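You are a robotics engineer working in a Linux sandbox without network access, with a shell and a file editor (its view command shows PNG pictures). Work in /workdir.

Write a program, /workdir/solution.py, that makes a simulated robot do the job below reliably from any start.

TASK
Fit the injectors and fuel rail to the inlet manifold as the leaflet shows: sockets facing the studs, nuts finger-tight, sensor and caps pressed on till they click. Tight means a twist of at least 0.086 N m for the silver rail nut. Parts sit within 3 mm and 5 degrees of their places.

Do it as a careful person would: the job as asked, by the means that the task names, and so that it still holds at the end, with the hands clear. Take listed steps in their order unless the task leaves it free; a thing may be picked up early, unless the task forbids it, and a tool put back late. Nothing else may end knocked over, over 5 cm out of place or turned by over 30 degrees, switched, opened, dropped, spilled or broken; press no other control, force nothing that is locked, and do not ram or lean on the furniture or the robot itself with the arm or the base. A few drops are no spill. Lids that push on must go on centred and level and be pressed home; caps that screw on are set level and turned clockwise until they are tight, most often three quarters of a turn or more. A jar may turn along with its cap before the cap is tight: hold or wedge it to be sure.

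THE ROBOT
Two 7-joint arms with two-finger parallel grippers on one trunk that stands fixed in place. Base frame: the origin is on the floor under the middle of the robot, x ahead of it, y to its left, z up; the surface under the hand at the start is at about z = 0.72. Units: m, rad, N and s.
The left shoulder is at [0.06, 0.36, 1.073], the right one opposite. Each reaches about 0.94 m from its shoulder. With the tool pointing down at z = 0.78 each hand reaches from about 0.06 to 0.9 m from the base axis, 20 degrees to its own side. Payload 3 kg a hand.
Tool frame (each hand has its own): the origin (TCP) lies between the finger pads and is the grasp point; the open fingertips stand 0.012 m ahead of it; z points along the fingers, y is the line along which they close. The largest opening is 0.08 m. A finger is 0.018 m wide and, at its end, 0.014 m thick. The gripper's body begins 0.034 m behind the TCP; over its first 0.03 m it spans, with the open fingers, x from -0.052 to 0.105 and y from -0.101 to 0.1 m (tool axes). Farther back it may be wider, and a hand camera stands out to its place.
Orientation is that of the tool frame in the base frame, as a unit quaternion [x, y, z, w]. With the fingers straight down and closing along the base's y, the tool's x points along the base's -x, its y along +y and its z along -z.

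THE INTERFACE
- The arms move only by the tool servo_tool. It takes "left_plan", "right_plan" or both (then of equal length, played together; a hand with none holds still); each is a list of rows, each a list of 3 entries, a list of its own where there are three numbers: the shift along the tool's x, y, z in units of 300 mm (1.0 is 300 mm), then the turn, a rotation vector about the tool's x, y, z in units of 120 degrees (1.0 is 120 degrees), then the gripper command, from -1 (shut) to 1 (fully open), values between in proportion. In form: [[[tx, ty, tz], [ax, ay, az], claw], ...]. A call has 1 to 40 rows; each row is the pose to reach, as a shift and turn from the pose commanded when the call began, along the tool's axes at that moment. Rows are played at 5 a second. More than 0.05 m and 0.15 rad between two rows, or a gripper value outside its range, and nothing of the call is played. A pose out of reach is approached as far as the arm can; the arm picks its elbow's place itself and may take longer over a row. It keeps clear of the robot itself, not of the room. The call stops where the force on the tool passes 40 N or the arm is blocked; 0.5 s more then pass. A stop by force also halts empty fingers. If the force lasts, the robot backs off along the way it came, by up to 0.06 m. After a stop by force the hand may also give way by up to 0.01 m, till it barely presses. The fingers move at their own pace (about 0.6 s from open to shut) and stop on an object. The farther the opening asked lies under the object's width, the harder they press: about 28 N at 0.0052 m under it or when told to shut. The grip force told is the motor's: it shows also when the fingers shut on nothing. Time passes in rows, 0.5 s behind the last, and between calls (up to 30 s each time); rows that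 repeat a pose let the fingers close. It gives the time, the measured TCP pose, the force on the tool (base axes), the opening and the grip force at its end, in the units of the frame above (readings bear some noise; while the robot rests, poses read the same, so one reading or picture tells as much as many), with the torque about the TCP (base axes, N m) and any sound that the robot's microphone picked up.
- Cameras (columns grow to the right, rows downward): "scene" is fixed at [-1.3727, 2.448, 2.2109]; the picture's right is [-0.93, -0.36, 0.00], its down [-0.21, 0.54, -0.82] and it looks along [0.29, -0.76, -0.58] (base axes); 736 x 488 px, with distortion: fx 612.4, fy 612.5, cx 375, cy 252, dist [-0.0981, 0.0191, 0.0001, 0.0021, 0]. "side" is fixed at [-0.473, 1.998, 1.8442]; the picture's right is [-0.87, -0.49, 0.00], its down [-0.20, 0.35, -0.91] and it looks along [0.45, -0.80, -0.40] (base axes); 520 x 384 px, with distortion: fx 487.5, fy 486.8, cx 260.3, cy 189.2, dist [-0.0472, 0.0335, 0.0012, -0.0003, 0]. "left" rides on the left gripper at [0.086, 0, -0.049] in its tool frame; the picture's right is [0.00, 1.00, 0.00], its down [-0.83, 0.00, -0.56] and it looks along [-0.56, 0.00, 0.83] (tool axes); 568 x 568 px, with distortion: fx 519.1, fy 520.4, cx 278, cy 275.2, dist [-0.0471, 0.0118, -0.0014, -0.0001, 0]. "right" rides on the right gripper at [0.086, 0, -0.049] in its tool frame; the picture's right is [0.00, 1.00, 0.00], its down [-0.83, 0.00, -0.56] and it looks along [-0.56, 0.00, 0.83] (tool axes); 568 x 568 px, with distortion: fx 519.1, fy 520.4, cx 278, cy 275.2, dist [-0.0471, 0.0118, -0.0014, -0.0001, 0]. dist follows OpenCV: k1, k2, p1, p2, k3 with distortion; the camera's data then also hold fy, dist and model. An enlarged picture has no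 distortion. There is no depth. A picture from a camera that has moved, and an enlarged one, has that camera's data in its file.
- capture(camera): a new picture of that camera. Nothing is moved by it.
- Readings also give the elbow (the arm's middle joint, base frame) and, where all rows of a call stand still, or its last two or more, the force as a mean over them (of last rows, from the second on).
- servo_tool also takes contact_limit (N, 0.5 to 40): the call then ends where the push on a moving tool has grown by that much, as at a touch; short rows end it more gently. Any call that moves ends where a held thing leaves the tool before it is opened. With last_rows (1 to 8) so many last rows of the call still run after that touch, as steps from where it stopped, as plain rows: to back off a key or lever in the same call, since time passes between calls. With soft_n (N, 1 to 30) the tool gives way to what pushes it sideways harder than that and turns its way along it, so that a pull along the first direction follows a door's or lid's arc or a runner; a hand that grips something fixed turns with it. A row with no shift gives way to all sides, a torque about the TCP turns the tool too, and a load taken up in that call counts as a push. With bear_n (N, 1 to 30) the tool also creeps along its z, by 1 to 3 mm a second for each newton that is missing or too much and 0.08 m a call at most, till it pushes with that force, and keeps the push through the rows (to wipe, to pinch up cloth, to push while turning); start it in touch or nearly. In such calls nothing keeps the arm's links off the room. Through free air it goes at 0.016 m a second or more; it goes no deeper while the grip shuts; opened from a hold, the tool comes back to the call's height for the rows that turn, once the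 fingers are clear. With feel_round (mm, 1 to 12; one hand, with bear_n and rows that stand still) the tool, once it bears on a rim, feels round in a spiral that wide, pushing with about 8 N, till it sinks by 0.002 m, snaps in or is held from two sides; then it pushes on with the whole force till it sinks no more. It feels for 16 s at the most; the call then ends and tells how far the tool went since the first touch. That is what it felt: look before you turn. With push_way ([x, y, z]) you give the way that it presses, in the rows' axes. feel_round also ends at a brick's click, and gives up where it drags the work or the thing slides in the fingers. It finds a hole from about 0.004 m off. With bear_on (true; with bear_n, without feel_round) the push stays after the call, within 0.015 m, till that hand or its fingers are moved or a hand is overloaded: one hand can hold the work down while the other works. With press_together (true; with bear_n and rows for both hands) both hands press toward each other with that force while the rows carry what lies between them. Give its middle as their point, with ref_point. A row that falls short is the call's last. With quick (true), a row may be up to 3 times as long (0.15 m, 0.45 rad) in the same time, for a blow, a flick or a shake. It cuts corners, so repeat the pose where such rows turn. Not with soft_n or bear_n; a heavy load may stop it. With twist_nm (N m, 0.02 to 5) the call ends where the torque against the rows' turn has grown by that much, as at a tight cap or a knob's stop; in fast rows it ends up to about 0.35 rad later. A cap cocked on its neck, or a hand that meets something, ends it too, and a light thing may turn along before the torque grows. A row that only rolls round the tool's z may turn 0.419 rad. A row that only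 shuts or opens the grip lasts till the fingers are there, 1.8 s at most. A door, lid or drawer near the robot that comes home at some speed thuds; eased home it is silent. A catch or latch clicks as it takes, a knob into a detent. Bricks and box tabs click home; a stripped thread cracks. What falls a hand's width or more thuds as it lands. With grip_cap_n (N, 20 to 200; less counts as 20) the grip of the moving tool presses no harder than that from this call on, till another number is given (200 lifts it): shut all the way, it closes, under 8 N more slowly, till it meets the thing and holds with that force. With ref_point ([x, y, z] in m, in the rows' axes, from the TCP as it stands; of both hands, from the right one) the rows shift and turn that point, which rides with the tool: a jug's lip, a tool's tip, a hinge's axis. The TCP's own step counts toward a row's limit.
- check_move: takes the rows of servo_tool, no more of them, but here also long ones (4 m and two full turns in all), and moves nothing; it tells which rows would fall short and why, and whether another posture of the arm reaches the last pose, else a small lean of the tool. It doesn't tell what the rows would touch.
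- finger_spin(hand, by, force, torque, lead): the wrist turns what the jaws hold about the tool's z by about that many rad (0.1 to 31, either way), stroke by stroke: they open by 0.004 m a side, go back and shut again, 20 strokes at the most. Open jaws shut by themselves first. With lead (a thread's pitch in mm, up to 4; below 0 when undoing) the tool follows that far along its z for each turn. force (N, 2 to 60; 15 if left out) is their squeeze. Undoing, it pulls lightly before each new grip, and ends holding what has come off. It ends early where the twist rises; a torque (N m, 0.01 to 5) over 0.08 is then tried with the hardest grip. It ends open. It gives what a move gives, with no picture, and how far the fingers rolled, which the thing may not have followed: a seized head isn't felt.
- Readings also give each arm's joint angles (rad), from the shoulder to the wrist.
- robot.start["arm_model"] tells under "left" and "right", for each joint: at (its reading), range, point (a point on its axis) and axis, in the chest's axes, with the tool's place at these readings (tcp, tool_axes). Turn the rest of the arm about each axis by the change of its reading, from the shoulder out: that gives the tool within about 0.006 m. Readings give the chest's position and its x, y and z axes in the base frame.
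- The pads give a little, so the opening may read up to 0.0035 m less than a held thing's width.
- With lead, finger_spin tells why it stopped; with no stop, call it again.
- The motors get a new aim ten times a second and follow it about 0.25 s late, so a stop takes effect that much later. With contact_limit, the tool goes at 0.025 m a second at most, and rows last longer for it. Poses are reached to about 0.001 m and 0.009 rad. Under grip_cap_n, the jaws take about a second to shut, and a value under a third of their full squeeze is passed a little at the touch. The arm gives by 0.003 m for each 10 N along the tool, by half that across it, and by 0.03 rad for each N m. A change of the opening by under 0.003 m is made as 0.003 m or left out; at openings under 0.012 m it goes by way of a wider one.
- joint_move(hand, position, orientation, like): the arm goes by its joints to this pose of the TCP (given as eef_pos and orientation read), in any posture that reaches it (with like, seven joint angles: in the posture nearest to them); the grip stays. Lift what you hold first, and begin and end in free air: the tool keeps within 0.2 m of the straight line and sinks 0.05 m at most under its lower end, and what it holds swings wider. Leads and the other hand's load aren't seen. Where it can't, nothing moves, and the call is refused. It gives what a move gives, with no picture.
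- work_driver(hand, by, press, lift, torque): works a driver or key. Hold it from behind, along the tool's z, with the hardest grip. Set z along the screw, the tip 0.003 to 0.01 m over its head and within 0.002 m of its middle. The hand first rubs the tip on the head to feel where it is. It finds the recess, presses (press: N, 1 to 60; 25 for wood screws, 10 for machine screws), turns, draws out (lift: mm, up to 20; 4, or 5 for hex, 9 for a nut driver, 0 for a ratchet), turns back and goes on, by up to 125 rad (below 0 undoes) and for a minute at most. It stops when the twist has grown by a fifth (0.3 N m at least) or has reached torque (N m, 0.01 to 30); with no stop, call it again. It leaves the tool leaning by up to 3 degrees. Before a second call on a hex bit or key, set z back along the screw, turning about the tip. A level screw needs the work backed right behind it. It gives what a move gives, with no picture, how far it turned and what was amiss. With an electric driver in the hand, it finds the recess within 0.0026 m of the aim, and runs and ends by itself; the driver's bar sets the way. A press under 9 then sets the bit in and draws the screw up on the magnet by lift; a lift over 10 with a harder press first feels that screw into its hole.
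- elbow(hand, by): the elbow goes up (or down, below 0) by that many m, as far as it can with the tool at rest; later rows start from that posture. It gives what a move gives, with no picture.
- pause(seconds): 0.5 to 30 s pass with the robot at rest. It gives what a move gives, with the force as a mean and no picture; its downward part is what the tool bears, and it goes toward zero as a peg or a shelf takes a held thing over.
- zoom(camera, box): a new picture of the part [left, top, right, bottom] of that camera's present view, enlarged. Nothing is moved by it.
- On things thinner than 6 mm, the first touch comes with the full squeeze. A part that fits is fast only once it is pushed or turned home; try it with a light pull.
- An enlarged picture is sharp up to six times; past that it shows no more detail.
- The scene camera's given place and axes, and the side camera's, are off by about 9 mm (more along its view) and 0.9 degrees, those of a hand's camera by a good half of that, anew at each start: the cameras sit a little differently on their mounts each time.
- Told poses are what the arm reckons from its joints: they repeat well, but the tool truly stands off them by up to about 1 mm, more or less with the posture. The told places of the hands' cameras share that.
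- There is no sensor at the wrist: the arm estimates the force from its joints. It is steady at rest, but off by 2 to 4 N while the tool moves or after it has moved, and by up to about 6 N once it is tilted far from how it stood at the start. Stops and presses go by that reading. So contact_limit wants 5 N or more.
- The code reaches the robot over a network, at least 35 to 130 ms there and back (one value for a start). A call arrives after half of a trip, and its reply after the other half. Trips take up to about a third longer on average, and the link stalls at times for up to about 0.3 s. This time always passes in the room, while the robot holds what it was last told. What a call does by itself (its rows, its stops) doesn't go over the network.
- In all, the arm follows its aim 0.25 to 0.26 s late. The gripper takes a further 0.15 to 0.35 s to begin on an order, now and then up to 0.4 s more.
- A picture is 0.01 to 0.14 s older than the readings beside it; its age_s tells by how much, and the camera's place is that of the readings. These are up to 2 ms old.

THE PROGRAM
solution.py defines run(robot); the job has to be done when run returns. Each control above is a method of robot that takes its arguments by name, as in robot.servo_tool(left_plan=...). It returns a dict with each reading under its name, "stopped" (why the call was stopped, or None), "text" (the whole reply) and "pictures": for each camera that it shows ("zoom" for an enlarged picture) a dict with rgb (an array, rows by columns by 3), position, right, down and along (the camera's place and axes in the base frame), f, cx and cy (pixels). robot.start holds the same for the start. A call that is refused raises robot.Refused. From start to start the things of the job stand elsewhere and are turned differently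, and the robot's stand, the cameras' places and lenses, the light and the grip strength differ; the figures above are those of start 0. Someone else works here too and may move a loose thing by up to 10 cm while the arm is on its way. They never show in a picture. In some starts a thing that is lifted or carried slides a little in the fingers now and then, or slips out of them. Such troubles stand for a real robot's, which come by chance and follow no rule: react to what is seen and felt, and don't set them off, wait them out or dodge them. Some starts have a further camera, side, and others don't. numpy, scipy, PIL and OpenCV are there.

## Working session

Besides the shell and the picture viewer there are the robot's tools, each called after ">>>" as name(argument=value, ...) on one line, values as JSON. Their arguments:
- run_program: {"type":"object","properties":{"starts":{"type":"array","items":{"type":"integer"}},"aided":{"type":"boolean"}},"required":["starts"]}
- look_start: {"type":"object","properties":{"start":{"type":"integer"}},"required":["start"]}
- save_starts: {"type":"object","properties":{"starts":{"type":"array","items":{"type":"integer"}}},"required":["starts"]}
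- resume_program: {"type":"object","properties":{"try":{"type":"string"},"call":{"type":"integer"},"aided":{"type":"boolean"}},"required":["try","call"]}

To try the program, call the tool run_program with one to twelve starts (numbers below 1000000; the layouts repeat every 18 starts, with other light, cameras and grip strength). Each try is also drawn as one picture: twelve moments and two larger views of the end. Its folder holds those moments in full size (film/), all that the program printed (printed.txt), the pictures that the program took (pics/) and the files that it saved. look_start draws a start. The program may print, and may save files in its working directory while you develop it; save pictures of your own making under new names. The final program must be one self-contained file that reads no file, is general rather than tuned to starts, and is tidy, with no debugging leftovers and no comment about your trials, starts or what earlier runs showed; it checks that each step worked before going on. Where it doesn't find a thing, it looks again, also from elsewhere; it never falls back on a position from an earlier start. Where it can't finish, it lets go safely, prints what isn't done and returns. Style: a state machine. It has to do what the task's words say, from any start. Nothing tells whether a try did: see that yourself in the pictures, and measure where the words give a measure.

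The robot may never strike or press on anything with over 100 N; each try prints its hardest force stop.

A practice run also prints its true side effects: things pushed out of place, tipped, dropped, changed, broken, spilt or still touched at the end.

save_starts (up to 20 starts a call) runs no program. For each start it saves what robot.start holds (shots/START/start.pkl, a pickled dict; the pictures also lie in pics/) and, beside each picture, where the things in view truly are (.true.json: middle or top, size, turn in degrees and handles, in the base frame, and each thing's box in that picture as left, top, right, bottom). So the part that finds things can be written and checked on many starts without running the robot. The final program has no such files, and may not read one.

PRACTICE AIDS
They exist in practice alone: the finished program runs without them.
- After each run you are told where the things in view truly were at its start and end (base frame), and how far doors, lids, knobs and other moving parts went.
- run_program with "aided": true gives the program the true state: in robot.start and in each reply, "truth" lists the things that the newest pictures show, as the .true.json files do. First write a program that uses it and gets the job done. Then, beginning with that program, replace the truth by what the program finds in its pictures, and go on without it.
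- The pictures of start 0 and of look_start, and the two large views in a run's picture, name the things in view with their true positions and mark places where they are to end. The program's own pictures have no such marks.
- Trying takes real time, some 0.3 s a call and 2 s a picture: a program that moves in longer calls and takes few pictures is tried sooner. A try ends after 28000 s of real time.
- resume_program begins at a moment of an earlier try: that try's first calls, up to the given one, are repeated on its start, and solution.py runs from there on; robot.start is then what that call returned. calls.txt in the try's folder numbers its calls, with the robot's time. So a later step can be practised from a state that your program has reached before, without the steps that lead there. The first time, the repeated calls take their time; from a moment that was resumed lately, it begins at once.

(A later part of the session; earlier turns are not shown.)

View /tmp/m.png

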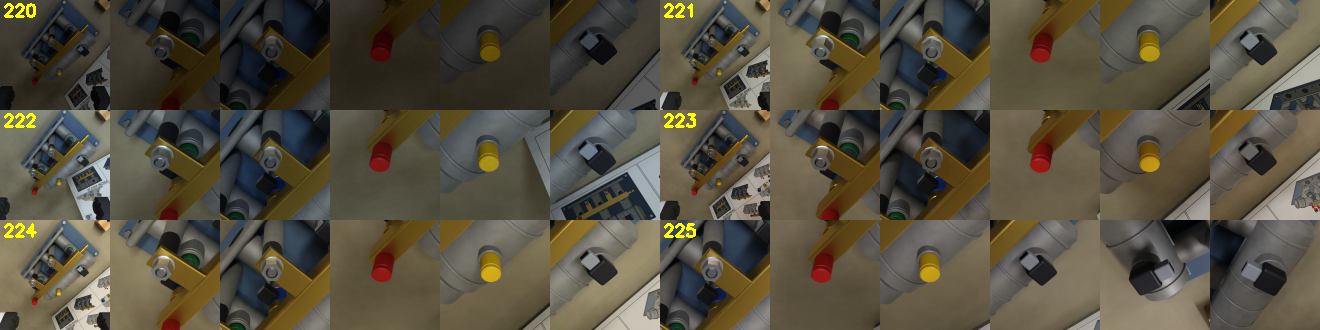

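View /tmp/m2.png

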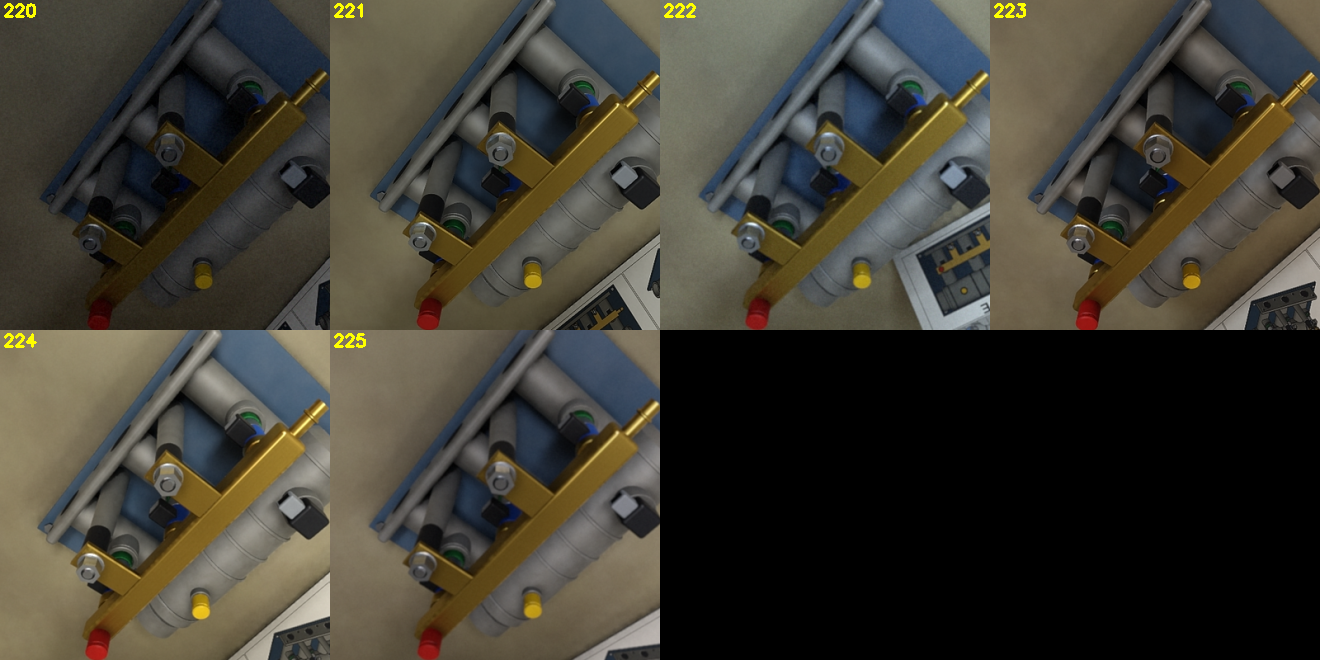

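```bash
cd /workdir && ls -d */*044* 2>/dev/null | head; for d in $(ls -d */*044* 2>/dev/null); do echo "== $d"; ls $d | head -20; done | head -60; cat dev/endpics.py
```

```text
runs/044_start220
runs/044_start221
runs/044_start222
runs/044_start223
runs/044_start224
runs/044_start225
== runs/044_start220
calls.txt
film
film.png
pics
printed.txt
solution.py
== runs/044_start221
calls.txt
film
film.png
pics
printed.txt
solution.py
== runs/044_start222
calls.txt
film
film.png
pics
printed.txt
solution.py
== runs/044_start223
calls.txt
film
film.png
pics
printed.txt
solution.py
== runs/044_start224
calls.txt
film
film.png
pics
printed.txt
solution.py
== runs/044_start225
calls.txt
film
film.png
pics
printed.txt
solution.py
import sys,glob,cv2,numpy as np,pickle,os
# the last review's pictures of some runs (two nuts, two caps, sensor): two runs a row
rows=[]
ds=sorted(d for a in sys.argv[1:] for d in glob.glob(f'/workdir/runs/{a}*'))
for d in ds:
    fs=sorted(glob.glob(f'{d}/pics/*.png'),key=lambda f:int(f.split('/')[-1].split('_')[0]))[-6:]
    ims=[cv2.resize(cv2.imread(f),(110,110),interpolation=cv2.INTER_AREA) for f in fs]
    cv2.putText(ims[0],d.split('start')[1],(3,16),0,.55,(0,255,255),2)
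    rows.append(np.hstack(ims))
rows+=[rows[0]*0]*(len(rows)%2)
cv2.imwrite('/tmp/m.png',np.vstack([np.hstack(rows[k:k+2]) for k in range(0,len(rows),2)]))
```

```bash
cd /workdir && wc -l solution.py && grep -nE "open\(|imread|imwrite|np\.load|pickle|truth|savez|TODO|DEBUG" solution.py | head -20; grep -nE "^import|^from" solution.py; grep -nE "#.*(start [0-9]|trial|earlier run)" solution.py | head
```

```text
2485 solution.py
7:import itertools
8:import math
9:from collections import Counter, namedtuple
10:from dataclasses import dataclass, field
11:from functools import cache, cached_property, lru_cache
13:import cv2
14:import numpy as np
15:from scipy.spatial.transform import Rotation
```

```bash
cd /workdir && for s in 220 221 222 223 224 225; do echo "== $s"; cat runs/044_start$s/printed.txt | tail -15; md5sum runs/044_start$s/solution.py; done; echo; tail -25 runs/044_start225/calls.txt | cut -c1-220; grep -n "def review" -A70 solution.py | head -130
```

```text
== 220
Trouble in carry: stopped in row 13 (left hand): the held thing left the tool; the commanded pose is now the measured one
The job is done.
b06b857d27db9f1159bf9a229f87c28d  runs/044_start220/solution.py
== 221
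Trouble in carry: stopped in row 22 (left hand): the held thing left the tool; the commanded pose is now the measured one
Trouble in pick: the injector has fallen back
The job is done.
b06b857d27db9f1159bf9a229f87c28d  runs/044_start221/solution.py
== 222
Trouble in carry: stopped in row 15 (left hand): the held thing left the tool; the commanded pose is now the measured one
The job is done.
b06b857d27db9f1159bf9a229f87c28d  runs/044_start222/solution.py
== 223
Trouble in pick: the fingers have met something
The job is done.
b06b857d27db9f1159bf9a229f87c28d  runs/044_start223/solution.py
== 224
The job is done.
b06b857d27db9f1159bf9a229f87c28d  runs/044_start224/solution.py
== 225
Trouble in pick: the seal has fallen back
Trouble in carry: stopped in row 5 (left hand): the held thing left the tool; the commanded pose is now the measured one
Trouble in carry: the injector has slipped out
The injector is not home yet
The job is done.
b06b857d27db9f1159bf9a229f87c28d  runs/044_start225/solution.py

424 1125.8 s servo_tool
425 1127.0 s servo_tool
426 1128.1 s servo_tool
427 1129.3 s servo_tool
428 1129.5 s zoom
429 1136.0 s servo_tool
430 1139.8 s servo_tool
431 1140.0 s zoom
432 1140.2 s zoom
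433 1140.3 s zoom
434 1140.5 s zoom
435 1140.6 s zoom
436 1140.8 s zoom
437 1144.8 s servo_tool
438 1144.9 s zoom
439 1145.0 s zoom
440 1145.2 s zoom
441 1145.3 s zoom
442 1145.5 s zoom
443 1145.7 s zoom
444 1152.0 s servo_tool
445 1152.2 s zoom
446 1156.5 s servo_tool
447 1156.7 s zoom
448 1162.2 s servo_tool
2421:    def review(self):
2422-        """Look over the fitted parts that nothing sits on yet, and take back those that aren't in their seats."""
2423-        done = [seat for seat in self.seats if seat.part is not None]
2424-        seats = [seat for seat in done if seat.redone < 3 and not any(later.covers(seat) for later in done)]
2425-        middle, views = apply(self.bench.manifold, (0, 0, 0.1)), {seat: [] for seat in seats}
2426-        for _ in self.views_of(middle, self.nearest_arms(middle), ((30, 50), (30, -50)) if seats else ()):
2427-            for seat in seats:
2428-                views[seat].append(self.arm.look(seat.part.point, seat.kind.shape.radius + 0.03))
2429-        self.review_due = False
2430-        for seat in seats:
2431-            if not self.sits(seat, seat.part, views[seat]):
2432-                print(f'The {seat.kind.name} has not stayed in its place')
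2433-                seat.part.fitted, seat.part = False, None
2434-                seat.redone += 1
2435-        return self.choose
2436-
2437-    # ----- trouble and the end -----
2438-
2439-    def recover(self):
2440-        """Get clear, and take up the job again from what the hand still holds."""
2441-        arm, hop, low = self.arm, self.hop, self.arm.tool[2, 3] < self.bench.height + 0.22
2442-        if self.held is not None:
2443-            self.follow_hand()
2444-            if self.is_holding():
2445-                self.misses += 1
2446-                self.shunned.append(hop.target @ hop.grip)
2447-                if not low or arm.creep(moved(arm.tool, 0.04 * EZ), 15) < 0.03:
2448-                    return self.replan
2449-                self.follow_hand()
2450-                seated = gap(self.held.pose, hop.target)[0] < 0.02
2451-                self.hop = hop._replace(target=self.held.pose, seat=hop.seat if seated else None)
2452-                return self.release
2453-            self.review_due = True
2454-            if hop.seat and norm((self.held.pose - hop.target)[:2, 3]) < 6 * MM:
2455-                self.held.clicked = False
2456-                return self.release
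2457-            self.lose(self.held)
2458-            self.sought = arm.tool[:3, 3] * (1, 1, 0) + self.bench.height * EZ
2459-        if low:
2460-            arm.creep(arm.tool @ shift(z=-0.05), 15)
2461-        if self.views is not None:
2462-            return self.survey
2463-        self.bench.scan([arm.look()])
2464-        return self.choose if self.sought is None else self.search
2465-
2466-    def finish(self):
2467-        self.park()
2468-        print('The job is done.')
2469-
2470-    def give_up(self):
2471-        """Set down what is held, take the hand clear, and say what is left."""
2472-        try:
2473-            if self.held is not None and self.is_holding():
2474-                self.arm.creep(moved(self.arm.tool, -0.3 * EZ), 6)
2475-                self.arm.grip(self.hop.width + 7 * MM)
2476-            self.arm.creep(self.arm.tool @ shift(z=-0.05), 15)
2477-            self.park()
2478-        except SETBACKS as trouble:
2479-            print(f'The hand could not be parked: {trouble}')
2480-        left = Counter(seat.kind.name for seat in self.seats if seat.part is None)
2481-        print('Not done:', ', '.join(f'{count} x {name}' for name, count in left.items()) or 'the last look')
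2482-
2483-
2484-def run(robot):
2485-    Job(robot).run()
```

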